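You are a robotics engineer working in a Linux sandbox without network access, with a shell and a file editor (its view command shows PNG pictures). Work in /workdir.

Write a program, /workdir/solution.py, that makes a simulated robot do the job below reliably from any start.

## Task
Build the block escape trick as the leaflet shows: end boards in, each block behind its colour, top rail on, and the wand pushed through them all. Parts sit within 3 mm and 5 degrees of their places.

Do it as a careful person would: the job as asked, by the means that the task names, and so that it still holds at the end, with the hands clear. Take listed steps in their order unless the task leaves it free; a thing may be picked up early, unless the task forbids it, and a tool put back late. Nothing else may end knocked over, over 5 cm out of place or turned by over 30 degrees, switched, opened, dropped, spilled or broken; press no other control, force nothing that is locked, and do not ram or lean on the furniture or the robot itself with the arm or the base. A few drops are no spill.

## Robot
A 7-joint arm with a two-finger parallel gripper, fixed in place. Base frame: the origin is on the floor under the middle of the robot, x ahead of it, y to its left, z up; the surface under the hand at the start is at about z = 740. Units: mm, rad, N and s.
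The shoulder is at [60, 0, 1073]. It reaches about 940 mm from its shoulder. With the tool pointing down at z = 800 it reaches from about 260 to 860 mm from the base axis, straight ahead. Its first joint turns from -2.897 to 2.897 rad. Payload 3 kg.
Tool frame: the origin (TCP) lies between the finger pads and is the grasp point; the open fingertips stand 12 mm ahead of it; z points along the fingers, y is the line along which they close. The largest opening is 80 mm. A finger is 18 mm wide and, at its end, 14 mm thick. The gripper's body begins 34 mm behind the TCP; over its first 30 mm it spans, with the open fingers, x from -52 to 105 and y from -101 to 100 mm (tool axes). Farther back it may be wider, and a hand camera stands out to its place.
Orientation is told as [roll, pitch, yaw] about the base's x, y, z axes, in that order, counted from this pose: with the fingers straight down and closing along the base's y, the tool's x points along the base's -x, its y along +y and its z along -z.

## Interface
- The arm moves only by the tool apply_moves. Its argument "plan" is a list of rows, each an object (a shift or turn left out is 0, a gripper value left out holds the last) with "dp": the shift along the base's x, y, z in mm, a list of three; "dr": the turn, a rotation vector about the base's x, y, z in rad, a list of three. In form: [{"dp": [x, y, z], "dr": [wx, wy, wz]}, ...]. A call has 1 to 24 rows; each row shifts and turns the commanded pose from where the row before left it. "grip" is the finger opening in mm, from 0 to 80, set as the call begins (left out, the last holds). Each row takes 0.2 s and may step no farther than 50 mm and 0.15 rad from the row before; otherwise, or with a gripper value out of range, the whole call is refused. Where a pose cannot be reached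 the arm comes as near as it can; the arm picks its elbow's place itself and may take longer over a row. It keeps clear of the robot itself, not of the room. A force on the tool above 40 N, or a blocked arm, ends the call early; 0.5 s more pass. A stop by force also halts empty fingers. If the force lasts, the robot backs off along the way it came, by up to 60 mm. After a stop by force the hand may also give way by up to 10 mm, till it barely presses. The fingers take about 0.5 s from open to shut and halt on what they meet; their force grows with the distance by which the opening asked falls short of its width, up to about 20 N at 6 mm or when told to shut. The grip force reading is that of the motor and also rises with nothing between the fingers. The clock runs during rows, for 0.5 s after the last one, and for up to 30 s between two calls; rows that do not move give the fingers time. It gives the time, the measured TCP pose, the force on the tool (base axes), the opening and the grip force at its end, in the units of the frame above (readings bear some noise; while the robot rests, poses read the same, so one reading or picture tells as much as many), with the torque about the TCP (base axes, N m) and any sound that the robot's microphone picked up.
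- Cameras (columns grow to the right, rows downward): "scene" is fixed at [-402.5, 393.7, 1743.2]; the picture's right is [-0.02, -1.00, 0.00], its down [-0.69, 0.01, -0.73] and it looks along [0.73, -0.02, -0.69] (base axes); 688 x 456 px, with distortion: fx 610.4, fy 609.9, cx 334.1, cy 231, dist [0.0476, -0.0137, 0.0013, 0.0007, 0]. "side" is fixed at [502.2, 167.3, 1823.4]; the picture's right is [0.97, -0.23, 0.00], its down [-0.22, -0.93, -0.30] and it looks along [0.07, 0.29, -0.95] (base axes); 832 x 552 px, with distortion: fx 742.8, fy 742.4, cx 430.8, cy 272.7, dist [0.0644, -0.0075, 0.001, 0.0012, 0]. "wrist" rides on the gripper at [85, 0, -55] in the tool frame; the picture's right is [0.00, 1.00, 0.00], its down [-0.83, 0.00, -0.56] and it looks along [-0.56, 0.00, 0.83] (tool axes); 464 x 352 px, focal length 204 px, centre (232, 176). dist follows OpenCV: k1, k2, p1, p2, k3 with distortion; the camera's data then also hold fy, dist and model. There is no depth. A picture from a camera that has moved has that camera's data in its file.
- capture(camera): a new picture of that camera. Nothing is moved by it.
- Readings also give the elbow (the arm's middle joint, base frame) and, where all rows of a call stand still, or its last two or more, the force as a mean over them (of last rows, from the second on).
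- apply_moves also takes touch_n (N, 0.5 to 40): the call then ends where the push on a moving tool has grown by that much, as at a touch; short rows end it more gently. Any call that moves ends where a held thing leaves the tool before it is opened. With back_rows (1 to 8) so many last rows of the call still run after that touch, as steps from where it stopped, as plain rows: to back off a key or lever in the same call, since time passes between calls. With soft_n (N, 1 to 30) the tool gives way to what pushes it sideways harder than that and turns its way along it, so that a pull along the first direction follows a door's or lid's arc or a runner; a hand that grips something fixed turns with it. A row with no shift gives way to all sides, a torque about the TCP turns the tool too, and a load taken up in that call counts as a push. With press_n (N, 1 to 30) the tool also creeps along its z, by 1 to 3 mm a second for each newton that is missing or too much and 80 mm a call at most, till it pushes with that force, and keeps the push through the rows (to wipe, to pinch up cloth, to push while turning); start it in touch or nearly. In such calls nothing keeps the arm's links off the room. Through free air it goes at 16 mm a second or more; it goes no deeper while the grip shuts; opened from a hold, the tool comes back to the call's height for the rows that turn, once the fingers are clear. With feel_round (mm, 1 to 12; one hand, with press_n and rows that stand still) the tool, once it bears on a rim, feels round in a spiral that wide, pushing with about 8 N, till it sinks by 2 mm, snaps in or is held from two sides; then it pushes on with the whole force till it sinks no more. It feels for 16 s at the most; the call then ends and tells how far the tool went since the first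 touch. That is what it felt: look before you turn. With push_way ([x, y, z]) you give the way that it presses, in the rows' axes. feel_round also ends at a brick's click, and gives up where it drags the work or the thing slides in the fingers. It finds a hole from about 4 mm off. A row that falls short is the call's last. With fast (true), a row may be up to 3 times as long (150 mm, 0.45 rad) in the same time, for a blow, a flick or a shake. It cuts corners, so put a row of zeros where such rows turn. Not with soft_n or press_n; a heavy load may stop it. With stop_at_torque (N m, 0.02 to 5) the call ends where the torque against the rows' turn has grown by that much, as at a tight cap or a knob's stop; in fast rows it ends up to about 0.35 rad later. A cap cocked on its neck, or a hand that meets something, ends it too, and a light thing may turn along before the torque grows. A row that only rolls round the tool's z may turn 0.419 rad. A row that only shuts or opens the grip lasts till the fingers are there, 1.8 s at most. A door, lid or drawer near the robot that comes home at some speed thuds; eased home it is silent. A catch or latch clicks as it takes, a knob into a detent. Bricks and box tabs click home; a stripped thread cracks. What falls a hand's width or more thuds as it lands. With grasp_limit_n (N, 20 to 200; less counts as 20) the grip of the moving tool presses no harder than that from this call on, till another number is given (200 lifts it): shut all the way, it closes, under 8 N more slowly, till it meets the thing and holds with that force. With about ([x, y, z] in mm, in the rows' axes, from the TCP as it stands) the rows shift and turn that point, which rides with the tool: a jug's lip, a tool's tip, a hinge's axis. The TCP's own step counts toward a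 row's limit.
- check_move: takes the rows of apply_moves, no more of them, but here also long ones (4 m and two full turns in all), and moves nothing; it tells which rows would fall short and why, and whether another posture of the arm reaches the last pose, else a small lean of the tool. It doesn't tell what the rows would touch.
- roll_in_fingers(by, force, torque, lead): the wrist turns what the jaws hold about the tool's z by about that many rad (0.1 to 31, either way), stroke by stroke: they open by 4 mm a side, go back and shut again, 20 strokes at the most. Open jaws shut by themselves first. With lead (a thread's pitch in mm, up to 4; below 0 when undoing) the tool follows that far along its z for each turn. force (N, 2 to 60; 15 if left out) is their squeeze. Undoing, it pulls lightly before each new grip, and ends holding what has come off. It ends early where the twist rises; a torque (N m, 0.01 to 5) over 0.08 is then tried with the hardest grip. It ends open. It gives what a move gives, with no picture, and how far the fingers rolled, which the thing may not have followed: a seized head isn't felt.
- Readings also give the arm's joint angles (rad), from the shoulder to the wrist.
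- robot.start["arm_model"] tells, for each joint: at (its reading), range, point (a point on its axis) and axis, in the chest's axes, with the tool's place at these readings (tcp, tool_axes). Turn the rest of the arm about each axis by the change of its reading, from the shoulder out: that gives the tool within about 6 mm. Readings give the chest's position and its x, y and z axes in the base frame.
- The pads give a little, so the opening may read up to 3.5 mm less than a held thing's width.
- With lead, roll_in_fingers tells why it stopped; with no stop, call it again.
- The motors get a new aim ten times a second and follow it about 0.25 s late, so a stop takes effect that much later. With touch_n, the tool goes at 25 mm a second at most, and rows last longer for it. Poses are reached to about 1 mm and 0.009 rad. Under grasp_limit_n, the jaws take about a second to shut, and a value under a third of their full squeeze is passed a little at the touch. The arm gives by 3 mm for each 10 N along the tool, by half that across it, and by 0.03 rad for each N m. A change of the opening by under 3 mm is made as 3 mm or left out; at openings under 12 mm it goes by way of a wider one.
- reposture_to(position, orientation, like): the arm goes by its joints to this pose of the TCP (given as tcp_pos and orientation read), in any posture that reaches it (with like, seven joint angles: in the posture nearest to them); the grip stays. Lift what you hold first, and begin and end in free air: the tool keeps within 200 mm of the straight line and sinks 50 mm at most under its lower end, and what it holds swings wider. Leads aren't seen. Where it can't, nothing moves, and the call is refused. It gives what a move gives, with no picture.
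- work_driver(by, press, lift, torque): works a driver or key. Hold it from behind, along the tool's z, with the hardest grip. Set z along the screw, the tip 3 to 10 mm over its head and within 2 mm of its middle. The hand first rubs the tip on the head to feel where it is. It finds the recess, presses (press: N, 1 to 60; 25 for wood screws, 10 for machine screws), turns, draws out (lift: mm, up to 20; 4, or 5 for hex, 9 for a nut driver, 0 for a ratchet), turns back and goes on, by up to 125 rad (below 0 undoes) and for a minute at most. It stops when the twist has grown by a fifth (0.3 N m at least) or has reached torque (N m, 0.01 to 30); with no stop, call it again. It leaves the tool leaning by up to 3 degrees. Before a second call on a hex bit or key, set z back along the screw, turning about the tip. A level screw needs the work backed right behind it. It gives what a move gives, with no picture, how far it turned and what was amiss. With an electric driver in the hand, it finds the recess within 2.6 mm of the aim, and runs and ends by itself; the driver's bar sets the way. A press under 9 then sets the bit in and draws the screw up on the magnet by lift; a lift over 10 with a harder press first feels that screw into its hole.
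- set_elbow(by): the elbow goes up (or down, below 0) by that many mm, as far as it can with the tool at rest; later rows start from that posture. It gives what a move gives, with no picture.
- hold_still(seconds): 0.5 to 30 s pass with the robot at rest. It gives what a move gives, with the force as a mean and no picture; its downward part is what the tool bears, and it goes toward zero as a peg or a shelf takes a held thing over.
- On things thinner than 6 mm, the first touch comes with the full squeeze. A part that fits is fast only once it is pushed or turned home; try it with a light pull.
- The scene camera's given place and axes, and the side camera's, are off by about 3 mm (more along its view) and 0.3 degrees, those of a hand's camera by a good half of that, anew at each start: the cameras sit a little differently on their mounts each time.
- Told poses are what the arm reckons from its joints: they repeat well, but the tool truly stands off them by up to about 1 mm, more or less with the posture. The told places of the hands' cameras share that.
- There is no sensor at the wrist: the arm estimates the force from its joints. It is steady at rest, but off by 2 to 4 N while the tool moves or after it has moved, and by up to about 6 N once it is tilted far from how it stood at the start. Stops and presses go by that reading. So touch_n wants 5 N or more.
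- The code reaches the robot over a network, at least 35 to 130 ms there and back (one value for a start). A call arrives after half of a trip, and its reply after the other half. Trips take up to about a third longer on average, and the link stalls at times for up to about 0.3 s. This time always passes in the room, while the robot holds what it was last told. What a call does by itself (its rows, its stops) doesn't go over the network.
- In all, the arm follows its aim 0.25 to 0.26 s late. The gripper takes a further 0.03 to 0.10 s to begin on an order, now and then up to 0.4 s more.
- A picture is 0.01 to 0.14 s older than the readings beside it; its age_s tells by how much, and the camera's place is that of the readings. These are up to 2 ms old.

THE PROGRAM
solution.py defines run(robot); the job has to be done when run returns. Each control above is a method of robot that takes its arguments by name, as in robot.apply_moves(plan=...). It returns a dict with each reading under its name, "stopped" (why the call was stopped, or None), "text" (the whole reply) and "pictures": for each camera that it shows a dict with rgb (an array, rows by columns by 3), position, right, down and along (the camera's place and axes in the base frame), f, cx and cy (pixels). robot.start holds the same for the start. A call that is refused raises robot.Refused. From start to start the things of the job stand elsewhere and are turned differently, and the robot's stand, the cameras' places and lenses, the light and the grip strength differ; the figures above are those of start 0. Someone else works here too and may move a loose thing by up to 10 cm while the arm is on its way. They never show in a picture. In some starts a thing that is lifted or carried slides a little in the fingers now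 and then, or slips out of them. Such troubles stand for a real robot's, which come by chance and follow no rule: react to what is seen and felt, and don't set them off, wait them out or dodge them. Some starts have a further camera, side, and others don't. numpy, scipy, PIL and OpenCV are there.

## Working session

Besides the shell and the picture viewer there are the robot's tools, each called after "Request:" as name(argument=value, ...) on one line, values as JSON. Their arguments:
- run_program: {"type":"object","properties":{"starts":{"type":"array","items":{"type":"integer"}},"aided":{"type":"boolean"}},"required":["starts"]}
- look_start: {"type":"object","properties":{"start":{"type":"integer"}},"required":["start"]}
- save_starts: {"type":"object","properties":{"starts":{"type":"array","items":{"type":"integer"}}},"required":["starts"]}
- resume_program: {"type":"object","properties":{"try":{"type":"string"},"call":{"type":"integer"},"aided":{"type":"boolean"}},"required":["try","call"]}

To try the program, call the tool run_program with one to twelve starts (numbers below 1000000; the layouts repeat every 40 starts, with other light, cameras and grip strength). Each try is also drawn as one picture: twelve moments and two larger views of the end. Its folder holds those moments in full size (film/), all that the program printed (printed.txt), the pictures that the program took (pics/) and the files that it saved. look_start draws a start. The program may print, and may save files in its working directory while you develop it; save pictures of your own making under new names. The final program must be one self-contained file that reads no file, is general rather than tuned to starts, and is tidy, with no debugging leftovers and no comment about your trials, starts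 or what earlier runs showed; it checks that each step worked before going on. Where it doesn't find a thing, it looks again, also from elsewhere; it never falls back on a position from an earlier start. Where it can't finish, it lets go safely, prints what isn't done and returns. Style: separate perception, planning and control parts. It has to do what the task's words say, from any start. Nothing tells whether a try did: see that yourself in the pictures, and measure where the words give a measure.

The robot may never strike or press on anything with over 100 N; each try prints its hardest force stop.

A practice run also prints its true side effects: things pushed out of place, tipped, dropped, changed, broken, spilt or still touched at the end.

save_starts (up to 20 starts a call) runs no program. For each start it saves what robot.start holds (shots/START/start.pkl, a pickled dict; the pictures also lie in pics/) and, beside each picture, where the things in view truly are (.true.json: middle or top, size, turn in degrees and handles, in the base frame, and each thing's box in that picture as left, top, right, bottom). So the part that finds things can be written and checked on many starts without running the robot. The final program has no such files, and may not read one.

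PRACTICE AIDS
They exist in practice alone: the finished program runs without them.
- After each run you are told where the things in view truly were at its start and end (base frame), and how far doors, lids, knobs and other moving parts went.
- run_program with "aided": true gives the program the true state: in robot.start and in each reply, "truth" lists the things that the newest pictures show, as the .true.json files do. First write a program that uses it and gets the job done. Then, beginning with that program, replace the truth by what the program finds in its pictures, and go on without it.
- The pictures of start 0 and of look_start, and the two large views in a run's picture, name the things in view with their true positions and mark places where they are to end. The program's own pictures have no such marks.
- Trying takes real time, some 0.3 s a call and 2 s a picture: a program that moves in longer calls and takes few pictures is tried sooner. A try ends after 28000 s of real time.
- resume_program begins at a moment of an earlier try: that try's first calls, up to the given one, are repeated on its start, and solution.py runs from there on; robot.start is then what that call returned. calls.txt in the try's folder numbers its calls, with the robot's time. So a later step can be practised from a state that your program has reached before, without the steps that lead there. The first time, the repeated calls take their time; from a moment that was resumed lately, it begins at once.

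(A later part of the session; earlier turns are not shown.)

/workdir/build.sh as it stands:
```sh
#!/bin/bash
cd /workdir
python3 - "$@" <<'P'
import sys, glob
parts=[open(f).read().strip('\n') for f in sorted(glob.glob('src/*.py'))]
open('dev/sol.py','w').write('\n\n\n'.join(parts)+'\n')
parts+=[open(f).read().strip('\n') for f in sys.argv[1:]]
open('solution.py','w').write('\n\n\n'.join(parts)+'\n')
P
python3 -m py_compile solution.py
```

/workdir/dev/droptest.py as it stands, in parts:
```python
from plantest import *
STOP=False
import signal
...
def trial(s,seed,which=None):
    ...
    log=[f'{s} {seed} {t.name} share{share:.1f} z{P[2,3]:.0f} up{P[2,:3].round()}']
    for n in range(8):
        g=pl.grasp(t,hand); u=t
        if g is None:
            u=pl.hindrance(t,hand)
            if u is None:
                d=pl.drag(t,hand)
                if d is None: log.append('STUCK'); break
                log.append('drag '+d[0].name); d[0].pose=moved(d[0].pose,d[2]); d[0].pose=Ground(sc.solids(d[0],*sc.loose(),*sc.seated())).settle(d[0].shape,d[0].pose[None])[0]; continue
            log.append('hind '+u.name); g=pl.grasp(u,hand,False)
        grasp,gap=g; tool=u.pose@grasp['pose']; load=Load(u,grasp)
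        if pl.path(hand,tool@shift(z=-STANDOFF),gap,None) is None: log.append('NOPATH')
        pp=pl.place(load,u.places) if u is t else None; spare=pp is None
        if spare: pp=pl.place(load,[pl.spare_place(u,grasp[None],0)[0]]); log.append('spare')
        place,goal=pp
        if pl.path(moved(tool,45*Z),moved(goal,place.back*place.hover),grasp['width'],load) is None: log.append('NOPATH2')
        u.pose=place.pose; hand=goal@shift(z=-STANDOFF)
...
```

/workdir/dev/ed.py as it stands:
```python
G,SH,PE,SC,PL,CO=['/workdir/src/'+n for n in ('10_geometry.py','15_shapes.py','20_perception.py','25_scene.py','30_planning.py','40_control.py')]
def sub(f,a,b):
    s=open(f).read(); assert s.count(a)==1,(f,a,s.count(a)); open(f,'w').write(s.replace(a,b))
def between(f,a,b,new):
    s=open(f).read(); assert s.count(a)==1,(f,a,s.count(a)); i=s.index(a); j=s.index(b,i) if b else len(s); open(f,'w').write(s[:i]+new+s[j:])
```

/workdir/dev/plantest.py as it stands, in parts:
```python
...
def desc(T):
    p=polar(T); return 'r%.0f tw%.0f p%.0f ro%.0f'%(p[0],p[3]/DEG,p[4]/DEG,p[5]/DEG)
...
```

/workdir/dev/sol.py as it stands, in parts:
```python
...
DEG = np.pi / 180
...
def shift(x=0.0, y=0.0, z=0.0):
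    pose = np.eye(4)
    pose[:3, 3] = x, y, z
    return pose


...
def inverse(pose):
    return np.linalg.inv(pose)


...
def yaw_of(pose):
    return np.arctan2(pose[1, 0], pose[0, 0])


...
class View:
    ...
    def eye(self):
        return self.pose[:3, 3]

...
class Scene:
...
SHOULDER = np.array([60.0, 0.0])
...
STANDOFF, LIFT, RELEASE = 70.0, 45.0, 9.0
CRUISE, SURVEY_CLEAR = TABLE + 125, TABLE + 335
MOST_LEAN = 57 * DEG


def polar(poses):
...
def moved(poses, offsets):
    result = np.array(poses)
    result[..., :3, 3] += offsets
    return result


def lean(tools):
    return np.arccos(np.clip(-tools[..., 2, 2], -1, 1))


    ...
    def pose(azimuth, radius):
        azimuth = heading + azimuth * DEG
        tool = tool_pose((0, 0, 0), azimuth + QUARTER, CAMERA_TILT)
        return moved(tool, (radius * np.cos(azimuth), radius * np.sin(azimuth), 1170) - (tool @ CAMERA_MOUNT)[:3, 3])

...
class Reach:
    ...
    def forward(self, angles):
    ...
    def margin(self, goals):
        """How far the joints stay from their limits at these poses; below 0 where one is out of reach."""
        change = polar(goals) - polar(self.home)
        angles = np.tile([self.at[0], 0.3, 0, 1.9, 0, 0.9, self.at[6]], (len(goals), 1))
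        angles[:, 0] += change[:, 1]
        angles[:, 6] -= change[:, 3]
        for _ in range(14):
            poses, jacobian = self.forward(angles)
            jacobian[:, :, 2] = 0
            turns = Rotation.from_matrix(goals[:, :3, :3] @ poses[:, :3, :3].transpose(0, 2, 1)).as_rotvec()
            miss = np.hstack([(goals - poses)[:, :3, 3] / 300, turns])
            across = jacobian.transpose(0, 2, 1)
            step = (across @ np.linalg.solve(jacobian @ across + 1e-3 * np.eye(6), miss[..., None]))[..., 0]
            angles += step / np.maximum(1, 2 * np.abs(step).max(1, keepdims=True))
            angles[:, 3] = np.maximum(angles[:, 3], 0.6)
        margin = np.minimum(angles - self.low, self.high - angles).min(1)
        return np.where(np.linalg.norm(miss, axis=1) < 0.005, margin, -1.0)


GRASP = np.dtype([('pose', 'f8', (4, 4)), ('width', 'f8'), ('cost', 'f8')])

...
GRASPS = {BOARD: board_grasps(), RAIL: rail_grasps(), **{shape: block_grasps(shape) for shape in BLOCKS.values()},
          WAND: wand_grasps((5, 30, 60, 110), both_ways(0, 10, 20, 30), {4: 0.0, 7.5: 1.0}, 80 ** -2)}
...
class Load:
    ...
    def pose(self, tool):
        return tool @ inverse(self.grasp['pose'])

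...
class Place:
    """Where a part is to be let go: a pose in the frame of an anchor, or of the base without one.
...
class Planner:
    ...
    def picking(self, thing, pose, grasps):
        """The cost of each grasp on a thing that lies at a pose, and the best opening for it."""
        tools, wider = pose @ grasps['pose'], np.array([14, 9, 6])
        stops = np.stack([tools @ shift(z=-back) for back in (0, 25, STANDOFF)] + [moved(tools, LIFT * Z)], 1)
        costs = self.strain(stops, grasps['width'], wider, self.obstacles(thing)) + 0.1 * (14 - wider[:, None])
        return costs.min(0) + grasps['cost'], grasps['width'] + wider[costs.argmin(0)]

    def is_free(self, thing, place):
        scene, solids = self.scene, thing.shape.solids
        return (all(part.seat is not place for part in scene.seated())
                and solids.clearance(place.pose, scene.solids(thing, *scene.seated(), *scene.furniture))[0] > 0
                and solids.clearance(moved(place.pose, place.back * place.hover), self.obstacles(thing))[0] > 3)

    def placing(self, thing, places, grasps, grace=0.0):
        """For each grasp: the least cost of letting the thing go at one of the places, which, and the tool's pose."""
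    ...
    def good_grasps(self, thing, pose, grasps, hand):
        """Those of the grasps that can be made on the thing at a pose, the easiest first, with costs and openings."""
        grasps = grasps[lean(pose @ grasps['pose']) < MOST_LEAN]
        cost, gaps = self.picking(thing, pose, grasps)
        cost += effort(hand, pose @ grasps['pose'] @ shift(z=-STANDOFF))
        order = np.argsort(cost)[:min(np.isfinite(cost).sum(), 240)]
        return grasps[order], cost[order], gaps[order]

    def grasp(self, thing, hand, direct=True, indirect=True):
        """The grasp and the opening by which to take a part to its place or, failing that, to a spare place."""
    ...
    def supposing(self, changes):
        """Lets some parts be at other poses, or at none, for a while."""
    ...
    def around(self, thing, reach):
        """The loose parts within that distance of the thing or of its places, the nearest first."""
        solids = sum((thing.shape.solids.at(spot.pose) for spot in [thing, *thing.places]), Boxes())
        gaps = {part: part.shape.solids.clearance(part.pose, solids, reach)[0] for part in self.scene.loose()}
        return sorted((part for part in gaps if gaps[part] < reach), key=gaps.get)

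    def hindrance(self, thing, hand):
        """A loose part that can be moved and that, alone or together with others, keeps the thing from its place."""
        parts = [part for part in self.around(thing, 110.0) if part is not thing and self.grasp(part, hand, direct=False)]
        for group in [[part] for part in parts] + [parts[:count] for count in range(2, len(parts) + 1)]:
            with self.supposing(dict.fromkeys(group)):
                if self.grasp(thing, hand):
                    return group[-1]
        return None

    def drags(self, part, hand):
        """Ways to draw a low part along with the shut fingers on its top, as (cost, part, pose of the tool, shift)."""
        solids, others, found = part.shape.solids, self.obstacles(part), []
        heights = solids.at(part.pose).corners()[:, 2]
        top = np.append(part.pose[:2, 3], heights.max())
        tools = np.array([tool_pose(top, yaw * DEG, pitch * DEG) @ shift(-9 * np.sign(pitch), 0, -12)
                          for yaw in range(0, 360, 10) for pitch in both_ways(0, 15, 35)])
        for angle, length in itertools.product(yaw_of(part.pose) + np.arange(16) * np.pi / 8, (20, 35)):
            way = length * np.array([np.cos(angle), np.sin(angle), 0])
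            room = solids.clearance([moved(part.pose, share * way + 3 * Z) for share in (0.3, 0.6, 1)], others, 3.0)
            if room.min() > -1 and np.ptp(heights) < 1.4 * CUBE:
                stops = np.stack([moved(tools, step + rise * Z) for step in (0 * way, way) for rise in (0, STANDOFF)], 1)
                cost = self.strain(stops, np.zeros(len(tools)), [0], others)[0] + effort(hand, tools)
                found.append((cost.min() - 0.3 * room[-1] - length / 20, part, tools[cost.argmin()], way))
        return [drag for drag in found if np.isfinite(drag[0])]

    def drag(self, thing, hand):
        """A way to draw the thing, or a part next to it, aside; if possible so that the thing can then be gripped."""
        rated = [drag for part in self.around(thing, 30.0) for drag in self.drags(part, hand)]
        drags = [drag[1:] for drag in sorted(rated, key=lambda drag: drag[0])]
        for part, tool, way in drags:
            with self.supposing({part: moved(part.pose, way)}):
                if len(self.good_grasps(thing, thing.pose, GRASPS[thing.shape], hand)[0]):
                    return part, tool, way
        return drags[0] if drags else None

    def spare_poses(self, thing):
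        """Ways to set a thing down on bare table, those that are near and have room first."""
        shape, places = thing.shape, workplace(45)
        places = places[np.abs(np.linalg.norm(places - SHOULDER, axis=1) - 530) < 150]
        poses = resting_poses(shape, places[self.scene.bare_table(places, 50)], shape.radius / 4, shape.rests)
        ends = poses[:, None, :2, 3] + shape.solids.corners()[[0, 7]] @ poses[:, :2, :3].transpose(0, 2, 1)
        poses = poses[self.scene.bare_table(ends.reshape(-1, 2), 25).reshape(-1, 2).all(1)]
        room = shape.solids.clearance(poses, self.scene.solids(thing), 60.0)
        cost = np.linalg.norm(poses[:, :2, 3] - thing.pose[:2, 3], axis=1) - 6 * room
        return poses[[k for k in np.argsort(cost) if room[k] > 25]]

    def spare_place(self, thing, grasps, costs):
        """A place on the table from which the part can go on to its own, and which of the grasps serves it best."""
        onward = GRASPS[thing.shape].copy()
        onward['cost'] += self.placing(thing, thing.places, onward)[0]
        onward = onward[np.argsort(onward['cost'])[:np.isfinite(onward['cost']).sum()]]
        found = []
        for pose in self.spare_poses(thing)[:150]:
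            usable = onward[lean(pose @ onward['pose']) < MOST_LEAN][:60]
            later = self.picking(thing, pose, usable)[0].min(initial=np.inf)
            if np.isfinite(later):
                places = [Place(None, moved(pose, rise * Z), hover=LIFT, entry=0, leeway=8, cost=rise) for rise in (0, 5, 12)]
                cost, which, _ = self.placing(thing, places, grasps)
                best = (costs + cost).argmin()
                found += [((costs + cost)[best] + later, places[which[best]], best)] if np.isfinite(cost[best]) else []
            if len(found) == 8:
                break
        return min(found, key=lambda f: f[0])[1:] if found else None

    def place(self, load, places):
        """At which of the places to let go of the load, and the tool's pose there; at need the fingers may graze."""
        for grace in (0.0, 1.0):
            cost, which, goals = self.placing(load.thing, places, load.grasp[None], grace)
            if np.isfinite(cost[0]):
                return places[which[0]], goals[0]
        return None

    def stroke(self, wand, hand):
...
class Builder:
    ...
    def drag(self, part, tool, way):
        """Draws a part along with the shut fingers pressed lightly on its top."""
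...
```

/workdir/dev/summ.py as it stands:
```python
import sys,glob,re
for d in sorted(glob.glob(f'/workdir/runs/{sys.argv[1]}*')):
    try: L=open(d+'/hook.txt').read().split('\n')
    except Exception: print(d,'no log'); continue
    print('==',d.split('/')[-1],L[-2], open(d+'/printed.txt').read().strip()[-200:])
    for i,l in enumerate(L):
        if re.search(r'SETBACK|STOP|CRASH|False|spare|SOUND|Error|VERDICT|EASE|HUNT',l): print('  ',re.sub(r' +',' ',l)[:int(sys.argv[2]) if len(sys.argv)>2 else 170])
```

```bash
cd /workdir/dev && cat > e46.py <<'E'
from ed import *
sub(PL,"shift(-9 * np.sign(pitch), 0, -12)","shift(9 * np.sign(pitch), 0, -12)")
between(PL,"        parts = [part for part in self.around(thing, 110.0)","    def drags(self",'''        def frees(group):
            with self.supposing(dict.fromkeys(group)):
                return self.grasp(thing, hand)

        parts = [part for part in self.around(thing, 110.0) if part is not thing]
        parts = [part for part in parts if self.grasp(part, hand, direct=False)] if frees(parts) else []
        groups = [[part] for part in parts] + [parts[:count] for count in range(2, len(parts) + 1)]
        return next((group[-1] for group in groups if frees(group)), None)

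''')
between(PL,"        for _ in range(14):\n            poses, jacobian","GRASP = np.dtype",'''        left = np.arange(len(goals))
        for _ in range(14):
            poses, jacobian = self.forward(angles[left])
            jacobian[:, :, 2] = 0
            turns = Rotation.from_matrix(goals[left, :3, :3] @ poses[:, :3, :3].transpose(0, 2, 1)).as_rotvec()
            miss = np.hstack([(goals[left] - poses)[:, :3, 3] / 300, turns])
            across = jacobian.transpose(0, 2, 1)
            step = (across @ np.linalg.solve(jacobian @ across + 1e-3 * np.eye(6), miss[..., None]))[..., 0]
            angles[left] += step / np.maximum(1, 2 * np.abs(step).max(1, keepdims=True))
            angles[:, 3] = np.maximum(angles[:, 3], 0.6)
            left = left[np.linalg.norm(miss, axis=1) >= 0.005]
            if not len(left):
                break
        margin = np.minimum(angles - self.low, self.high - angles).min(1)
        margin[left] = -1.0
        return margin


''')
E
python3 e46.py && cd .. && ./build.sh dev/hook.py && cd dev && (OMP_NUM_THREADS=1 timeout 560 python3 droptest.py 0 200 > /tmp/d1.txt &  OMP_NUM_THREADS=1 timeout 560 python3 droptest.py 200 400 > /tmp/d2.txt; wait); cat /tmp/d1.txt /tmp/d2.txt | wc -l; cat /tmp/d1.txt /tmp/d2.txt | grep -E 'STUCK|LOOP|CRASH|NOPATH|drag' | cut -c1-200
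```

```text
400
4 4 purple block share1.0 z786 up[0. 0. 1.] | drag purple block | ok 0s
11 11 end board share0.0 z752 up[-1.  0.  0.] | drag green block | drag yellow block | drag yellow block | drag yellow block | drag yellow block | drag yellow block | drag yellow block | drag yellow b
20 20 top rail share0.0 z762 up[0. 0. 1.] | drag top rail | spare | ok 4s
10 50 purple block share1.0 z786 up[-1.  0.  0.] | drag purple block | spare | ok 1s
17 97 end board share0.4 z746 up[-1.  0.  0.] | drag end board | drag end board | drag end board | drag end board | drag end board | drag end board | drag end board | drag end board | LOOP 11s
24 104 purple block share1.0 z786 up[-1.  0.  0.] | drag purple block | spare | ok 2s
34 114 end board share0.1 z768 up[0. 1. 0.] | drag end board | spare | ok 15s
36 116 yellow block share0.0 z762 up[0. 0. 1.] | drag yellow block | ok 3s
38 158 green block share1.0 z786 up[-1.  0.  0.] | drag green block | spare | ok 3s
15 175 purple block share0.5 z756 up[-1.  0.  0.] | drag purple block | spare | ok 2s
18 178 blue block share1.0 z786 up[-1.  0.  0.] | drag blue block | drag blue block | drag blue block | drag blue block | drag blue block | spare | ok 13s
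23 183 wand share1.0 z776 up[0. 0. 1.] | drag wand | drag wand | drag wand | drag wand | drag wand | ok 33s
25 185 yellow block share0.0 z762 up[-1.  0.  0.] | drag yellow block | spare | ok 4s
26 186 end board share0.6 z746 up[-1.  0.  0.] | drag end board | spare | ok 3s
38 198 green block share1.0 z786 up[-1.  0.  0.] | drag green block | drag green block | spare | ok 3s
8 208 top rail share1.0 z746 up[0. 0. 1.] | drag top rail | drag top rail | ok 4s
11 211 end board share0.0 z752 up[-1.  0.  0.] | drag yellow block | STUCK 1s
12 212 end board share0.3 z746 up[-1.  0.  0.] | drag end board | spare | ok 2s
15 215 top rail share1.0 z746 up[0. 0. 1.] | drag top rail | drag top rail | ok 3s
17 217 purple block share1.0 z786 up[0. 0. 1.] | drag purple block | ok 0s
18 218 blue block share1.0 z786 up[-1.  0.  0.] | drag blue block | ok 3s
23 223 red block share1.0 z786 up[-1.  0.  0.] | drag red block | ok 2s
34 234 green block share1.0 z786 up[-1.  0.  0.] | drag green block | STUCK 0s
0 240 top rail share0.0 z762 up[0. 0. 1.] | drag top rail | spare | ok 13s
17 257 purple block share0.8 z786 up[0. 0. 1.] | drag purple block | STUCK 0s
27 267 blue block share0.4 z756 up[-1.  0.  0.] | drag blue block | drag blue block | hind orange block | spare | spare | ok 8s
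28 268 orange block share1.0 z786 up[-1.  0.  0.] | drag orange block | drag orange block | drag orange block | spare | ok 4s
11 291 end board share0.0 z752 up[-1.  0.  0.] | drag orange block | drag end board | spare | ok 2s
13 293 end board share0.8 z746 up[-1.  0.  0.] | drag end board | spare | ok 3s
17 297 end board share0.0 z752 up[-1.  0.  0.] | drag green block | drag green block | drag green block | drag end board | drag end board | drag end board | drag end board | drag end board | LOOP 13s
27 307 wand share0.7 z746 up[0. 0. 1.] | drag wand | ok 1s
34 314 green block share1.0 z786 up[-1.  0.  0.] | drag green block | STUCK 1s
6 326 yellow block share0.0 z762 up[0. 0. 1.] | drag yellow block | ok 1s
13 333 red block share1.0 z786 up[-1.  0.  0.] | drag red block | spare | ok 3s
16 336 red block share1.0 z786 up[-1.  0.  0.] | drag red block | drag red block | spare | ok 5s
18 338 blue block share1.0 z786 up[-1.  0.  0.] | drag blue block | ok 3s
21 381 purple block share1.0 z786 up[-1.  0.  0.] | drag purple block | STUCK 2s
30 390 orange block share0.9 z786 up[-1.  0.  0.] | drag orange block | drag orange block | ok 5s
```

```bash
cd /workdir/dev && cat > t37.py <<'E'
import droptest
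from droptest import *
droptest.STOP=True
for seed in (97,297):
    trial(seed%40,seed); sc,pl,t,hand=droptest.sc,droptest.pl,droptest.t,droptest.hand
    print(t.name,t.pose[:3,3],sc.plinth.pose[:3,3],yaw_of(sc.plinth.pose)/DEG,(inverse(sc.plinth.pose)@t.pose)[:3].round(1).tolist())
    g,c,gaps=pl.good_grasps(t,t.pose,GRASPS[t.shape],hand); print(len(g),[desc(t.pose@x['pose']) for x in g[:3]],pl.placing(t,t.places,g)[0].min(initial=99),[pl.is_free(t,p) for p in t.places])
    onward = GRASPS[t.shape].copy(); onward['cost'] += pl.placing(t, t.places, onward)[0]
    print(sorted({(float(x['width']),*x['pose'][:3,2].round(1).tolist()) for x in onward if np.isfinite(x['cost'])}))
E
python3 t37.py
```

```text
end board [733.26 194.4  746.  ] [608.  73. 755.] -9.0 [[0.0, 0.4, 0.9, 104.7], [-0.0, 0.9, -0.4, 139.5], [-1.0, 0.0, 0.0, -9.0]]
7 ['r701 tw-47 p-10 ro0', 'r700 tw133 p20 ro0', 'r700 tw-47 p-20 ro0'] 99.0 [False, np.True_]
[(12.0, 0.0, -0.3, -0.9), (12.0, 0.0, -0.2, -1.0), (12.0, 0.0, 0.2, -1.0), (12.0, 0.0, 0.3, -0.9), (44.0, -0.3, 0.0, -0.9), (44.0, -0.2, 0.0, -1.0), (44.0, 0.0, 0.0, -1.0), (44.0, 0.2, 0.0, -1.0), (44.0, 0.3, 0.0, -0.9)]
end board [691.07 365.88 752.  ] [608.  73. 755.] -9.0 [[0.0, -0.3, 0.9, 36.2], [0.0, 0.9, 0.3, 302.3], [-1.0, 0.0, 0.0, -3.0]]
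11 ['r732 tw-20 p-0 ro0', 'r732 tw-20 p-0 ro0', 'r732 tw160 p0 ro0'] 99.0 [False, np.True_]
[(12.0, 0.0, -0.3, -0.9), (12.0, 0.0, -0.2, -1.0), (12.0, 0.0, 0.2, -1.0), (12.0, 0.0, 0.3, -0.9), (44.0, -0.3, 0.0, -0.9), (44.0, -0.2, 0.0, -1.0), (44.0, 0.0, 0.0, -1.0), (44.0, 0.2, 0.0, -1.0), (44.0, 0.3, 0.0, -0.9)]
```

```bash
cd /workdir/dev && cat > e47.py <<'E'
from ed import *
between(PL,"    def spare_place(self, thing","    def place(self, load",'''    def spare_place(self, thing, grasps, costs):
        """A place on the table from which the part can go on to its own, or at least be set upright next."""
        onward = GRASPS[thing.shape]
        direct = self.placing(thing, thing.places, onward)[0]
        leans = lean(np.array(thing.shape.symmetries)[:, None] @ onward['pose']).min(0)
        righting = np.where(leans < MOST_LEAN, direct.min(), np.inf)
        return self.stopover(thing, grasps, costs, direct) or self.stopover(thing, grasps, costs, righting)

    def stopover(self, thing, grasps, costs, onward_costs):
        """A spare place for changing one of the grasps for an onward one, and which of the grasps serves it best."""
        onward, found = GRASPS[thing.shape].copy(), []
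        onward['cost'] += onward_costs
        onward = onward[np.argsort(onward['cost'])[:np.isfinite(onward['cost']).sum()]]
        for pose in self.spare_poses(thing)[:150]:
            usable = onward[lean(pose @ onward['pose']) < MOST_LEAN][:60]
            later = self.picking(thing, pose, usable)[0].min(initial=np.inf)
            if np.isfinite(later):
                places = [Place(None, moved(pose, rise * Z), hover=LIFT, entry=0, leeway=8, cost=rise) for rise in (0, 5, 12)]
                cost, which, _ = self.placing(thing, places, grasps)
                best = (costs + cost).argmin()
                found += [((costs + cost)[best] + later, places[which[best]], best)] if np.isfinite(cost[best]) else []
            if len(found) == 8:
                break
        return min(found, key=lambda f: f[0])[1:] if found else None

''')
sub(PL,"                found.append((cost.min() - 0.3 * room[-1] - length / 20, part, tools[cost.argmin()], way))",
"""                remote = abs(np.linalg.norm((top + way)[:2] - SHOULDER) - HANDY) / 40
                found.append((cost.min() + remote - 0.3 * room[-1] - length / 20, part, tools[cost.argmin()], way))""")
sub(PL,"        return drags[0] if drags else None\n","        return min(drags, key=lambda drag: drag[0] is not thing, default=None)\n")
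sub(PL,"SHOULDER, axis=1) - 530) < 150]","SHOULDER, axis=1) - HANDY) < 150]")
sub(PL,"MOST_LEAN = 57 * DEG\n","MOST_LEAN = 57 * DEG\nHANDY = 530.0  # the distance from the shoulder at which the hand is freest\n")
E
python3 e47.py && cd .. && ./build.sh dev/hook.py && cd dev && for s in 97 297 11 211 291 178 183 267; do python3 droptest.py $s $((s+1)); done | cut -c1-220
```

```text
17 97 end board share0.4 z746 up[-1.  0.  0.] | drag end board | drag end board | drag end board | spare | spare | ok 15s
17 297 end board share0.0 z752 up[-1.  0.  0.] | spare | spare | spare | spare | spare | spare | spare | spare | LOOP 14s
11 11 end board share0.0 z752 up[-1.  0.  0.] | drag end board | drag end board | drag end board | drag end board | drag end board | drag end board | drag end board | drag end board | LOOP 16s
11 211 end board share0.0 z752 up[-1.  0.  0.] | drag yellow block | STUCK 1s
11 291 end board share0.0 z752 up[-1.  0.  0.] | drag end board | drag end board | drag end board | drag end board | drag end board | drag end board | drag end board | drag end board | LOOP 9s
18 178 blue block share1.0 z786 up[-1.  0.  0.] | spare | spare | ok 3s
23 183 wand share1.0 z776 up[0. 0. 1.] | drag wand | drag wand | drag wand | drag wand | drag wand | drag wand | drag wand | drag wand | LOOP 46s
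27 267 blue block share0.4 z756 up[-1.  0.  0.] | spare | spare | ok 3s
```

```bash
cd /workdir/dev && cat > e48.py <<'E'
from ed import *
between(PL,"    def spare_place(self, thing","    def place(self, load",'''    def spare_place(self, thing, grasps, costs):
        """A place on the table from which the part can go on to its own, or else be set upright first."""
        poses, onward = self.spare_poses(thing)[:150], GRASPS[thing.shape]
        direct = self.placing(thing, thing.places, onward)[0]
        if not np.isfinite(direct).any():
            return None
        standing = [Place(None, pose, hover=LIFT, entry=0) for pose in poses[poses[:, 2, 2] > 0.9][:16]]
        return (self.stopover(thing, poses, grasps, costs, direct)
                or self.stopover(thing, poses, grasps, costs, self.placing(thing, standing, onward)[0]))

    def stopover(self, thing, poses, grasps, costs, onward_costs):
        """The best place, near one of the poses, for changing a grasp for an onward one, and which grasp that is."""
        onward, found = GRASPS[thing.shape].copy(), []
        onward['cost'] += onward_costs
        onward = onward[np.argsort(onward['cost'])[:np.isfinite(onward['cost']).sum()]]
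        for pose in poses:
            usable = onward[lean(pose @ onward['pose']) < MOST_LEAN][:60]
            later = self.picking(thing, pose, usable)[0].min(initial=np.inf)
            if np.isfinite(later):
                places = [Place(None, moved(pose, rise * Z), hover=LIFT, entry=0, leeway=8, cost=rise) for rise in (0, 5, 12)]
                cost, which, _ = self.placing(thing, places, grasps)
                best = (costs + cost).argmin()
                found += [((costs + cost)[best] + later, places[which[best]], best)] if np.isfinite(cost[best]) else []
            if len(found) == 8:
                break
        return min(found, key=lambda f: f[0])[1:] if found else None

''')
E
python3 e48.py && cd .. && ./build.sh dev/hook.py && cd dev && sed -i "s/log.append('drag '+d\[0\].name);/log.append('drag '+d[0].name+(str(d[2][:2].round()) if VERB else ''));/; s/^STOP=False/STOP=False; VERB=True/" droptest.py && for s in 97 297 11 291 183 ; do python3 droptest.py $s $((s+1)); done | cut -c1-320
```

```text
17 97 end board share0.4 z746 up[-1.  0.  0.] | drag end board[-34.  -9.] | drag end board[-34.  -9.] | drag end board[-34.  -9.] | drag end board[-35.   5.] | spare | spare | ok 21s
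17 297 end board share0.0 z752 up[-1.  0.  0.] | spare | spare | ok 4s
11 11 end board share0.0 z752 up[-1.  0.  0.] | drag end board[ 11. -33.] | drag end board[-31.  15.] | drag end board[ 31. -15.] | drag end board[-31.  15.] | drag end board[ 31. -15.] | drag end board[-31.  15.] | drag end board[ 31. -15.] | drag end board[-31.  15.] | LOOP 14s
11 291 end board share0.0 z752 up[-1.  0.  0.] | drag end board[-19.   7.] | drag end board[19. -7.] | drag end board[-19.   7.] | drag end board[19. -7.] | drag end board[-19.   7.] | drag end board[19. -7.] | drag end board[-19.   7.] | drag end board[19. -7.] | LOOP 8s
23 183 wand share1.0 z776 up[0. 0. 1.] | spare | ok 16s
```

```bash
cd /workdir/dev && sed -i 's/VERB=True/VERB=False/' droptest.py && (OMP_NUM_THREADS=1 timeout 500 python3 droptest.py 400 600 > /tmp/d1.txt &  OMP_NUM_THREADS=1 timeout 560 python3 plantest.py $(seq 0 39) > /tmp/p1.txt; wait); wc -l < /tmp/d1.txt; grep -E 'STUCK|LOOP|CRASH|NOPATH' /tmp/d1.txt | cut -c1-150; grep -cE '^[0-9]+$' /tmp/p1.txt; grep -E '^[0-9]+$|NO |LOOP|HIND|None|SPARE' /tmp/p1.txt | grep -B1 -E 'NO |LOOP|HIND|None|SPARE' | cut -c1-110
```

```text
200
39 439 green block share1.0 z786 up[-1.  0.  0.] | drag green block | STUCK 0s
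18 498 green block share1.0 z786 up[-1.  0.  0.] | drag green block | STUCK 0s
40
0
  top rail      SPARE w40 gap46 at[-108.   -2.    8.] pick r833 tw-73 p-0 ro13 place r654 tw-82 p-0 ro13 705 p
1
  green block   SPARE w32 gap46 at[0. 0. 6.] pick r636 tw136 p-0 ro0 place r541 tw127 p-0 ro0 435 paths 17 13 
--
9
  red block     SPARE w32 gap46 at[0. 0. 6.] pick r657 tw161 p-0 ro0 place r535 tw164 p-0 ro0 165 paths 16 8 t
--
11
  end board     SPARE w12 gap26 at[ 0. -1.  9.] pick r858 tw167 p35 ro0 place r617 tw116 p35 ro0 120 paths 12 
--
16
  red block     SPARE w32 gap46 at[0. 0. 6.] pick r568 tw-2 p0 ro0 place r417 tw38 p0 ro0 390 paths 9 11 t=0.5
--
22
  purple block  SPARE w32 gap46 at[ 0. -2.  6.] pick r690 tw108 p-20 ro0 place r547 tw127 p-20 ro0 210 paths 1
  top rail      SPARE w40 gap46 at[-121.   -2.    8.] pick r838 tw-77 p-10 ro13 place r529 tw7 p-10 ro13 705 p
--
37
  HINDRANCE purple block
  purple block  SPARE w32 gap38 at[-0.  0.  9.] pick r579 tw60 p0 ro0 place r480 tw58 p0 ro0 435 paths 10 8 t=
```

```bash
cd /workdir && ./build.sh dev/hook.py
```

```text
(no output)
```

Request:
run_program(starts=[108,81,89,82,83,84,86,87], aided=true)

```text
start 108: the program ran to its end; ended at 490 s after 296 calls; force stops 0; side effects: none; picture: runs/017_start108/film.png
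truly, at the start (base frame, mm): weighted plinth middle [554.0, 111.0, 755.0], turned 24.0 degrees; green block middle [619.0, 351.0, 762.0], turned -99.0 degrees; red block middle [551.0, 289.0, 762.0], turned -88.0 degrees; yellow block middle [623.0, 417.0, 762.0], turned -178.0 degrees; purple block middle [559.0, 421.0, 762.0], turned -94.0 degrees; orange block middle [610.0, 270.0, 762.0], turned -128.0 degrees; blue block middle [541.0, 341.0, 762.0], turned -65.0 degrees; end board middle [688.0, 387.0, 774.0], turned -94.0 degrees; end board middle [683.0, 307.0, 774.0], turned -94.0 degrees; top rail middle [742.0, -190.0, 762.0], turned -90.0 degrees; black wand middle [692.0, -190.0, 762.0], turned -90.0 degrees; wand tray middle [720.0, -190.0, 751.0], turned -90.0 degrees
truly, at the end (base frame, mm): weighted plinth middle [552.0, 110.0, 755.0], turned 24.0 degrees; green block middle [470.0, 73.0, 781.0], turned -156.0 degrees; red block middle [503.0, 88.0, 781.0], turned -156.0 degrees; yellow block middle [536.0, 103.0, 781.0], turned -156.0 degrees; purple block middle [568.0, 117.0, 781.0], turned -156.0 degrees; orange block middle [601.0, 132.0, 781.0], turned -156.0 degrees; blue block middle [634.0, 147.0, 781.0], turned -156.0 degrees; end board middle [659.0, 158.0, 786.0], turned -156.0 degrees; end board middle [445.0, 62.0, 786.0], turned -156.0 degrees; top rail middle [551.0, 110.0, 807.0], turned 24.0 degrees; black wand middle [551.0, 110.0, 780.0], turned -156.0 degrees; block tray middle [621.0, 351.0, 746.0], turned -94.0 degrees; wand tray middle [725.0, -189.0, 751.0], turned -89.0 degrees
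Not finished: the parts do not stay in their places. Not in place: wand.

start 81: the program ran to its end; ended at 393 s after 230 calls; force stops 0; side effects: none; picture: runs/017_start81/film.png
truly, at the start (base frame, mm): weighted plinth middle [539.0, -74.0, 755.0], turned 69.0 degrees; green block middle [608.0, 323.0, 762.0], turned -103.0 degrees; red block middle [535.0, 267.0, 762.0], turned -92.0 degrees; yellow block middle [618.0, 388.0, 762.0], turned 178.0 degrees; purple block middle [554.0, 397.0, 762.0], turned -98.0 degrees; orange block middle [599.0, 258.0, 762.0], turned -8.0 degrees; blue block middle [558.0, 317.0, 762.0], turned -91.0 degrees; end board middle [680.0, 353.0, 774.0], turned -98.0 degrees; end board middle [669.0, 274.0, 774.0], turned -98.0 degrees; top rail middle [742.0, -240.0, 762.0], turned -90.0 degrees; black wand middle [692.0, -240.0, 762.0], turned -90.0 degrees; wand tray middle [720.0, -240.0, 751.0], turned -90.0 degrees
truly, at the end (base frame, mm): weighted plinth middle [539.0, -74.0, 755.0], turned 69.0 degrees; green block middle [507.0, -159.0, 781.0], turned -112.0 degrees; red block middle [520.0, -125.0, 781.0], turned -111.0 degrees; yellow block middle [533.0, -92.0, 781.0], turned 69.0 degrees; purple block middle [546.0, -58.0, 781.0], turned -111.0 degrees; orange block middle [559.0, -24.0, 781.0], turned -111.0 degrees; blue block middle [572.0, 9.0, 781.0], turned -111.0 degrees; end board middle [582.0, 35.0, 786.0], turned -111.0 degrees; end board middle [497.0, -184.0, 786.0], turned -111.0 degrees; top rail middle [540.0, -74.0, 807.0], turned -111.0 degrees; black wand middle [540.0, -75.0, 780.0], turned -111.0 degrees; block tray middle [610.0, 323.0, 746.0], turned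 -98.0 degrees; block escape leaflet middle [898.0, 113.0, 873.0], turned -89.0 degrees; wand tray middle [720.0, -240.0, 751.0], turned -90.0 degrees

start 89: the program ran to its end; ended at 265 s after 114 calls; force stops 0; side effects: none; picture: runs/017_start89/film.png
truly, at the start (base frame, mm): weighted plinth middle [444.0, 411.0, 755.0], turned -47.0 degrees; green block middle [219.0, 727.0, 762.0], turned -45.0 degrees; red block middle [228.0, 635.0, 762.0], turned -34.0 degrees; yellow block middle [169.0, 769.0, 762.0], turned -124.0 degrees; purple block middle [127.0, 720.0, 762.0], turned -40.0 degrees; orange block middle [266.0, 666.0, 762.0], turned 44.0 degrees; blue block middle [178.0, 678.0, 762.0], turned 50.0 degrees; end board middle [232.0, 804.0, 774.0], turned -40.0 degrees; end board middle [293.0, 752.0, 774.0], turned -40.0 degrees; top rail middle [699.0, 427.0, 762.0], turned -44.0 degrees; black wand middle [664.0, 391.0, 762.0], turned -44.0 degrees
truly, at the end (base frame, mm): weighted plinth middle [444.0, 411.0, 755.0], turned -47.0 degrees; green block middle [219.0, 727.0, 762.0], turned -45.0 degrees; red block middle [228.0, 635.0, 762.0], turned -34.0 degrees; yellow block middle [169.0, 769.0, 762.0], turned -124.0 degrees; purple block middle [127.0, 720.0, 762.0], turned -40.0 degrees; orange block middle [266.0, 666.0, 762.0], turned 44.0 degrees; blue block middle [178.0, 678.0, 762.0], turned 50.0 degrees; end board middle [362.0, 496.0, 786.0], turned -47.0 degrees; end board middle [544.0, 508.0, 756.0], turned -44.0 degrees; top rail middle [699.0, 427.0, 762.0], turned -44.0 degrees; black wand middle [666.0, 390.0, 762.0], turned -45.0 degrees; block tray middle [220.0, 728.0, 746.0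], turned -40.0 degrees
Not finished: the end board was not found. Not in place: yellow block, red block, green block, blue block, orange block, purple block, end board, top rail, wand.

start 82: the program ran to its end; ended at 452 s after 245 calls; force stops 0; side effects: none; picture: runs/017_start82/film.png
truly, at the start (base frame, mm): weighted plinth middle [518.0, -148.0, 755.0], turned -100.0 degrees; green block middle [638.0, 208.0, 762.0], turned -32.0 degrees; red block middle [547.0, 155.0, 762.0], turned -92.0 degrees; yellow block middle [628.0, 277.0, 762.0], turned 178.0 degrees; purple block middle [565.0, 285.0, 762.0], turned -98.0 degrees; orange block middle [611.0, 146.0, 762.0], turned -8.0 degrees; blue block middle [546.0, 230.0, 762.0], turned 84.0 degrees; end board middle [691.0, 242.0, 774.0], turned -98.0 degrees; end board middle [681.0, 163.0, 774.0], turned -98.0 degrees; top rail middle [740.0, -315.0, 762.0], turned -92.0 degrees; black wand middle [690.0, -313.0, 762.0], turned -92.0 degrees; block tray middle [622.0, 211.0, 746.0], turned -98.0 degrees
truly, at the end (base frame, mm): weighted plinth middle [518.0, -148.0, 755.0], turned -100.0 degrees; green block middle [534.0, -59.0, 781.0], turned -100.0 degrees; red block middle [527.0, -95.0, 781.0], turned -100.0 degrees; yellow block middle [521.0, -130.0, 781.0], turned 80.0 degrees; purple block middle [514.0, -165.0, 781.0], turned -100.0 degrees; orange block middle [508.0, -201.0, 781.0], turned 80.0 degrees; blue block middle [502.0, -236.0, 781.0], turned 80.0 degrees; end board middle [539.0, -33.0, 786.0], turned -100.0 degrees; end board middle [497.0, -263.0, 786.0], turned -100.0 degrees; top rail middle [518.0, -148.0, 807.0], turned -100.0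 degrees; black wand middle [518.0, -148.0, 780.0], turned -100.0 degrees; wand tray middle [718.0, -314.0, 751.0], turned -92.0 degrees

start 83: the program ran to its end; ended at 406 s after 224 calls; force stops 0; side effects: none; picture: runs/017_start83/film.png
truly, at the start (base frame, mm): weighted plinth middle [523.0, 428.0, 755.0], turned 28.0 degrees; green block middle [344.0, 622.0, 762.0], turned -55.0 degrees; red block middle [336.0, 530.0, 762.0], turned -44.0 degrees; yellow block middle [301.0, 673.0, 762.0], turned -134.0 degrees; purple block middle [252.0, 632.0, 762.0], turned -50.0 degrees; orange block middle [386.0, 571.0, 762.0], turned 40.0 degrees; blue block middle [294.0, 581.0, 762.0], turned 40.0 degrees; end board middle [370.0, 695.0, 774.0], turned -50.0 degrees; end board middle [421.0, 634.0, 774.0], turned -50.0 degrees; top rail middle [800.0, 320.0, 762.0], turned -45.0 degrees; black wand middle [765.0, 284.0, 762.0], turned -45.0 degrees; wand tray middle [785.0, 304.0, 751.0], turned -45.0 degrees
truly, at the end (base frame, mm): weighted plinth middle [523.0, 428.0, 755.0], turned 28.0 degrees; green block middle [443.0, 385.0, 781.0], turned -152.0 degrees; red block middle [475.0, 403.0, 781.0], turned 28.0 degrees; yellow block middle [507.0, 419.0, 781.0], turned -152.0 degrees; purple block middle [538.0, 436.0, 781.0], turned -152.0 degrees; orange block middle [571.0, 453.0, 781.0], turned 28.0 degrees; blue block middle [602.0, 470.0, 781.0], turned 28.0 degrees; end board middle [419.0, 372.0, 786.0], turned -152.0 degrees; end board middle [627.0, 483.0, 786.0], turned 28.0 degrees; top rail middle [523.0, 428.0, 807.0], turned 28.0 degrees; black wand middle [523.0, 428.0, 780.0], turned 28.0 degrees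; block escape leaflet middle [689.0, 649.0, 873.0], turned -47.0 degrees; wand tray middle [785.0, 304.0, 751.0], turned -45.0 degrees; block tray middle [345.0, 623.0, 746.0], turned -50.0 degrees

start 84: the program ran to its end; ended at 390 s after 220 calls; force stops 0; side effects: none; picture: runs/017_start84/film.png
truly, at the start (base frame, mm): weighted plinth middle [384.0, 420.0, 755.0], turned 17.0 degrees; green block middle [274.0, 664.0, 762.0], turned -54.0 degrees; red block middle [269.0, 572.0, 762.0], turned -43.0 degrees; yellow block middle [231.0, 714.0, 762.0], turned -133.0 degrees; purple block middle [182.0, 672.0, 762.0], turned -49.0 degrees; orange block middle [318.0, 615.0, 762.0], turned 41.0 degrees; blue block middle [226.0, 622.0, 762.0], turned 41.0 degrees; end board middle [298.0, 738.0, 774.0], turned -49.0 degrees; end board middle [351.0, 678.0, 774.0], turned -49.0 degrees; top rail middle [758.0, 353.0, 762.0], turned -46.0 degrees; black wand middle [722.0, 318.0, 762.0], turned -46.0 degrees; block tray middle [276.0, 665.0, 746.0], turned -49.0 degrees
truly, at the end (base frame, mm): weighted plinth middle [384.0, 420.0, 755.0], turned 17.0 degrees; green block middle [298.0, 394.0, 781.0], turned 17.0 degrees; red block middle [333.0, 404.0, 781.0], turned 17.0 degrees; yellow block middle [367.0, 415.0, 781.0], turned -163.0 degrees; purple block middle [401.0, 425.0, 781.0], turned -163.0 degrees; orange block middle [436.0, 436.0, 781.0], turned 17.0 degrees; blue block middle [470.0, 447.0, 781.0], turned 17.0 degrees; end board middle [272.0, 386.0, 786.0], turned 17.0 degrees; end board middle [497.0, 454.0, 786.0], turned -163.0 degrees; top rail middle [384.0, 420.0, 807.0], turned 17.0 degrees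; black wand middle [383.0, 420.0, 780.0], turned 17.0 degrees; block tray middle [276.0, 665.0, 746.0], turned -49.0 degrees

start 86: the program ran to its end; ended at 414 s after 233 calls; force stops 0; side effects: none; picture: runs/017_start86/film.png
truly, at the start (base frame, mm): weighted plinth middle [482.0, 355.0, 755.0], turned 153.0 degrees; green block middle [261.0, 710.0, 762.0], turned -41.0 degrees; red block middle [278.0, 619.0, 762.0], turned -30.0 degrees; yellow block middle [208.0, 748.0, 762.0], turned -120.0 degrees; purple block middle [171.0, 696.0, 762.0], turned -36.0 degrees; orange block middle [301.0, 668.0, 762.0], turned -28.0 degrees; blue block middle [224.0, 658.0, 762.0], turned 54.0 degrees; end board middle [268.0, 788.0, 774.0], turned -36.0 degrees; end board middle [333.0, 741.0, 774.0], turned -36.0 degrees; top rail middle [713.0, 406.0, 762.0], turned -44.0 degrees; black wand middle [678.0, 370.0, 762.0], turned -44.0 degrees; wand tray middle [698.0, 390.0, 751.0], turned -44.0 degrees
truly, at the end (base frame, mm): weighted plinth middle [482.0, 355.0, 755.0], turned 153.0 degrees; green block middle [562.0, 313.0, 781.0], turned -27.0 degrees; red block middle [530.0, 330.0, 781.0], turned -27.0 degrees; yellow block middle [498.0, 347.0, 781.0], turned 152.0 degrees; purple block middle [467.0, 363.0, 781.0], turned -27.0 degrees; orange block middle [435.0, 380.0, 781.0], turned -27.0 degrees; blue block middle [403.0, 397.0, 781.0], turned -27.0 degrees; end board middle [586.0, 301.0, 786.0], turned -28.0 degrees; end board middle [378.0, 409.0, 786.0], turned -27.0 degrees; top rail middle [483.0, 355.0, 807.0], turned -28.0 degrees; black wand middle [483.0, 355.0, 780.0], turned -28.0 degrees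; block tray middle [263.0, 712.0, 746.0], turned -36.0 degrees; wand tray middle [698.0, 390.0, 751.0], turned -44.0 degrees; block escape leaflet middle [611.0, 725.0, 873.0], turned -45.0 degrees

start 87: the program ran to its end; ended at 386 s after 224 calls; force stops 0; side effects: none; picture: runs/017_start87/film.png
truly, at the start (base frame, mm): weighted plinth middle [564.0, -174.0, 755.0], turned 82.0 degrees; green block middle [648.0, 218.0, 762.0], turned -95.0 degrees; red block middle [584.0, 152.0, 762.0], turned -84.0 degrees; yellow block middle [648.0, 284.0, 762.0], turned -174.0 degrees; purple block middle [584.0, 284.0, 762.0], turned -90.0 degrees; orange block middle [648.0, 152.0, 762.0], turned 0.0 degrees; blue block middle [566.0, 226.0, 762.0], turned 176.0 degrees; end board middle [715.0, 257.0, 774.0], turned -90.0 degrees; end board middle [715.0, 177.0, 774.0], turned -90.0 degrees; top rail middle [742.0, -340.0, 762.0], turned -90.0 degrees; black wand middle [692.0, -340.0, 762.0], turned -90.0 degrees; block tray middle [650.0, 218.0, 746.0], turned -90.0 degrees
truly, at the end (base frame, mm): weighted plinth middle [564.0, -174.0, 755.0], turned 82.0 degrees; green block middle [551.0, -263.0, 781.0], turned -98.0 degrees; red block middle [556.0, -227.0, 781.0], turned -98.0 degrees; yellow block middle [561.0, -192.0, 781.0], turned 82.0 degrees; purple block middle [566.0, -156.0, 781.0], turned -98.0 degrees; orange block middle [571.0, -120.0, 781.0], turned -98.0 degrees; blue block middle [576.0, -85.0, 781.0], turned 82.0 degrees; end board middle [580.0, -58.0, 786.0], turned -98.0 degrees; end board middle [547.0, -290.0, 786.0], turned -98.0 degrees; top rail middle [564.0, -174.0, 807.0], turned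 -98.0 degrees; black wand middle [563.0, -173.0, 780.0], turned -98.0 degrees; block tray middle [650.0, 218.0, 746.0], turned -90.0 degrees; block escape leaflet middle [896.0, 26.0, 873.0], turned -89.0 degrees; wand tray middle [720.0, -340.0, 751.0], turned -90.0 degrees
```

```bash
cd /workdir && python3 dev/summ.py 017 150
```

```text
== 017_start108 [489s c295 p65] cpu 54 Not finished: the parts do not stay in their places. Not in place: wand.
   [111s c55 p17] track yellow block False [ 0. 0. -0.] [ 0. -0. -0.] q-47/-0.41 err [-31.2 0.4 -0.2] 4.4 
   [111s c55 p17] SETBACK in approach : the yellow block is not where it was 
   [111s c55 p17] HUNT yellow block
   [188s c106 p27] EASE [-4. -1.8 -3.7] it sank and bears again, or is held from two sides; 
   [262s c159 p39] track end board False [ 0. -0. 0.] [0. 0. 0.] q11/0.07 err [ 1. -0. -0.4] -0.2 SEAT [ 0.9 0.1 -0.5] [-0. 0. -0.3]
   [262s c159 p39] HUNT end board
   [422s c255 p57] plinth False [-0.3 0.3 -0.2] [-0. 0. -0.] q0.10 err [-0.5 0. -0.3] 0.1
   [469s c283 p63] plinth False [-0.5 0.4 -0.3] [-0. -0. -0.] q0.08 err [-0.7 0. -0.3] 0.2
   [489s c295 p65] VERDICT n 10 worst 1.0 top rail yaw 0 wand [-0.9 0.4 0. ]
== 017_start81 [392s c229 p50] cpu 42 
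   [176s c96 p24] INSERT r541 tw127 p-0 ro0 spare end [-0.6 0.1 0.2] [-0.2 -0.3 -0.3] touch [-0.3, 0.2, 1.3]
   [261s c151 p34] STOP stopped in row 13: the held thing left the tool; the commanded pose is now the measured one [] [586.4, 53.1, 864.6] [-0.7, 0.2, 0
   [261s c151 p34] SOUND ['heard: thud']
   [261s c151 p34] SETBACK in move : the arm was stopped on its way 
   [261s c151 p34] HUNT purple block
   [392s c229 p50] VERDICT n 10 worst 1.4 black wand yaw 1 wand [-0.6 -1.3 0. ]
== 017_start82 [451s c244 p53] cpu 51 
   [220s c121 p29] STOP stopped in row 6: the held thing left the tool; the commanded pose is now the measured one [] [608.1, 52.8, 865.3] [0.6, 0.7, -0.
   [220s c121 p29] SETBACK in move : the arm was stopped on its way 
   [220s c121 p29] HUNT orange block
   [253s c137 p33] INSERT r383 tw30 p10 ro0 spare end [0.3 0.4 0.9] [ 0.1 -0.1 -0.3] touch [0.6, -0.6, 1.3]
   [277s c151 p35] INSERT r382 tw98 p56 ro0 spare end [-2.1 -0. -1.4] [-0. -0.2 -0.2] touch [-1.2, 0.6, 0.1]
   [401s c223 p50] plinth False [-0.1 -0.4 0.1] [-0. -0. 0.] q0.09 err [-0.3 0.4 -0.2] -0.5
   [407s c226 p50] SETBACK in seize : the wand could not be gripped felt [-3.7 -2.9 0.9] [-0.1 -0.2 -0. ] [0.1, -0.5, 0.9] gap 25.9
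   [409s c227 p50] STOP None ['out of reach, approached as far as the arm can: row 1'] [476.5, -389.1, 852.5] [-0.3, -0.1, -0.6] 25.9 [-0.707, 0.436, -0.
   [451s c244 p53] VERDICT n 10 worst 1.1 purple block yaw 0 wand [-0. 0. 0.]
== 017_start83 [405s c223 p48] cpu 40 
   [306s c168 p39] EASE [-0.2 -0.6 -0.4] 
   [307s c169 p39] SETBACK in insert : the top rail did not go in felt [-0.8 -0.1 -7.9] [-0. 0.1 -0. ] [-1.1, 1.4, -1.0] gap 37.4
   [361s c201 p45] plinth False [-0. -0.2 -0.5] [0. 0. 0.] q0.02 err [-1.1 -0.4 -0.8] 0.2
   [383s c211 p46] plinth False [0.4 0. 0.1] [0. 0. 0.] q-0.02 err [-0.8 -0.1 -0.7] 0.2
   [405s c223 p48] VERDICT n 10 worst 1.0 purple block yaw 0 wand [0. 0. 0.]
== 017_start84 [389s c219 p48] cpu 40 
   [338s c192 p43] plinth False [-0.3 -0. -0.9] [ 0. 0.1 -0. ] q-0.07 err [-1.1 -0.8 -1.4] -0.3
   [389s c219 p48] VERDICT n 10 worst 1.0 black wand yaw 0 wand [-1. 0.3 0. ]
== 017_start86 [413s c232 p53] cpu 51 
   [107s c50 p14] STOP stopped in row 16: the held thing left the tool; the commanded pose is now the measured one [] [559.9, 422.9, 865.4] [-1.0, 0.2, 1
   [107s c50 p14] SOUND ['heard: thud']
   [107s c50 p14] SETBACK in move : the arm was stopped on its way 
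   [107s c50 p14] HUNT end board
   [278s c160 p37] track purple block False [ 0. -0. 0.] [ 0. -0. -0.] q-3/-0.03 err [-0.6 1.1 0.2] 0.7 SEAT [ 0. -0. 0.] [-0. -0. 0.]
   [278s c160 p37] HUNT purple block
   [333s c192 p45] STOP stopped in row 7: the held thing left the tool; the commanded pose is now the measured one [] [655.4, 389.7, 924.5] [-0.8, 0.7, -
   [333s c192 p45] SOUND ['heard: thud']
   [333s c192 p45] SETBACK in move : the arm was stopped on its way 
   [333s c192 p45] HUNT wand
   [413s c232 p53] VERDICT n 10 worst 1.6 blue block yaw 1 wand [-0.9 -0.5 0. ]
== 017_start87 [385s c223 p50] cpu 43 
   [207s c116 p29] track orange block False [0. 0. 0.] [ 0. -0. 0.] q-40/-0.29 err [-26.5 -62.8 -0.5] -6.7 
   [207s c116 p29] SETBACK in approach : the orange block is not where it was 
   [207s c116 p29] HUNT orange block
   [344s c198 p46] SETBACK in seize : the wand could not be gripped felt [-1.8 4.8 -1.5] [ 0.1 -0.1 -0.1] [-0.3, -0.8, 1.7] gap 25.7
   [346s c199 p46] STOP None ['out of reach, approached as far as the arm can: row 1'] [593.2, 69.6, 858.7] [1.2, 0.0, -0.4] 25.7 [0.656, 0.363, -0.508, 
   [385s c223 p50] VERDICT n 10 worst 1.4 black wand yaw 0 wand [0.9 1.1 0. ]
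== 017_start89 [265s c113 p46] cpu 85 Not finished: the end board was not found. Not in place: yellow block, red block, green block, blue block, orange block, purple block, end board, top rail, wand.
   [102s c47 p14] STOP stopped in row 14: the held thing left the tool; the commanded pose is now the measured one [] [502.4, 440.7, 865.0] [-0.2, 2.5, 1
   [102s c47 p14] SETBACK in move : the arm was stopped on its way 
   [102s c47 p14] HUNT end board
   [107s c51 p16] locate end board False 
   [116s c55 p18] locate blue block False 
   [116s c55 p18] locate purple block False 
   [116s c55 p18] locate end board False 
   [128s c59 p20] locate end board False 
   [138s c63 p22] locate yellow block False 
   [138s c63 p22] locate green block False 
   [138s c63 p22] locate blue block False 
   [138s c63 p22] locate orange block False 
   [138s c63 p22] locate purple block False 
   [138s c63 p22] locate end board False 
   [149s c67 p24] locate end board False 
   [159s c71 p26] locate green block False 
   [159s c71 p26] locate end board False 
   [168s c75 p28] locate end board False 
   [179s c79 p30] locate blue block False 
   [179s c79 p30] locate purple block False 
   [179s c79 p30] locate end board False 
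   [189s c83 p32] locate end board False 
   [198s c87 p34] locate end board False 
   [207s c91 p36] locate end board False 
   [218s c95 p38] locate end board False 
   [228s c99 p40] locate end board False 
   [237s c103 p42] locate green block False 
   [237s c103 p42] locate blue block False 
   [237s c103 p42] locate purple block False 
   [237s c103 p42] locate end board False 
   [250s c108 p44] locate end board False 
   [260s c112 p46] locate end board False 
   [265s c113 p46] STOP None ['out of reach, approached as far as the arm can: row 1'] [120.5, 465.8, 891.4] [0.7, 2.3, 0.9] 0.0 [2.183, 0.127, -0.759, 2
   [265s c113 p46] VERDICT n 10 worst 467.2 blue block yaw 89 wand [166.8 148. -18. ]
```

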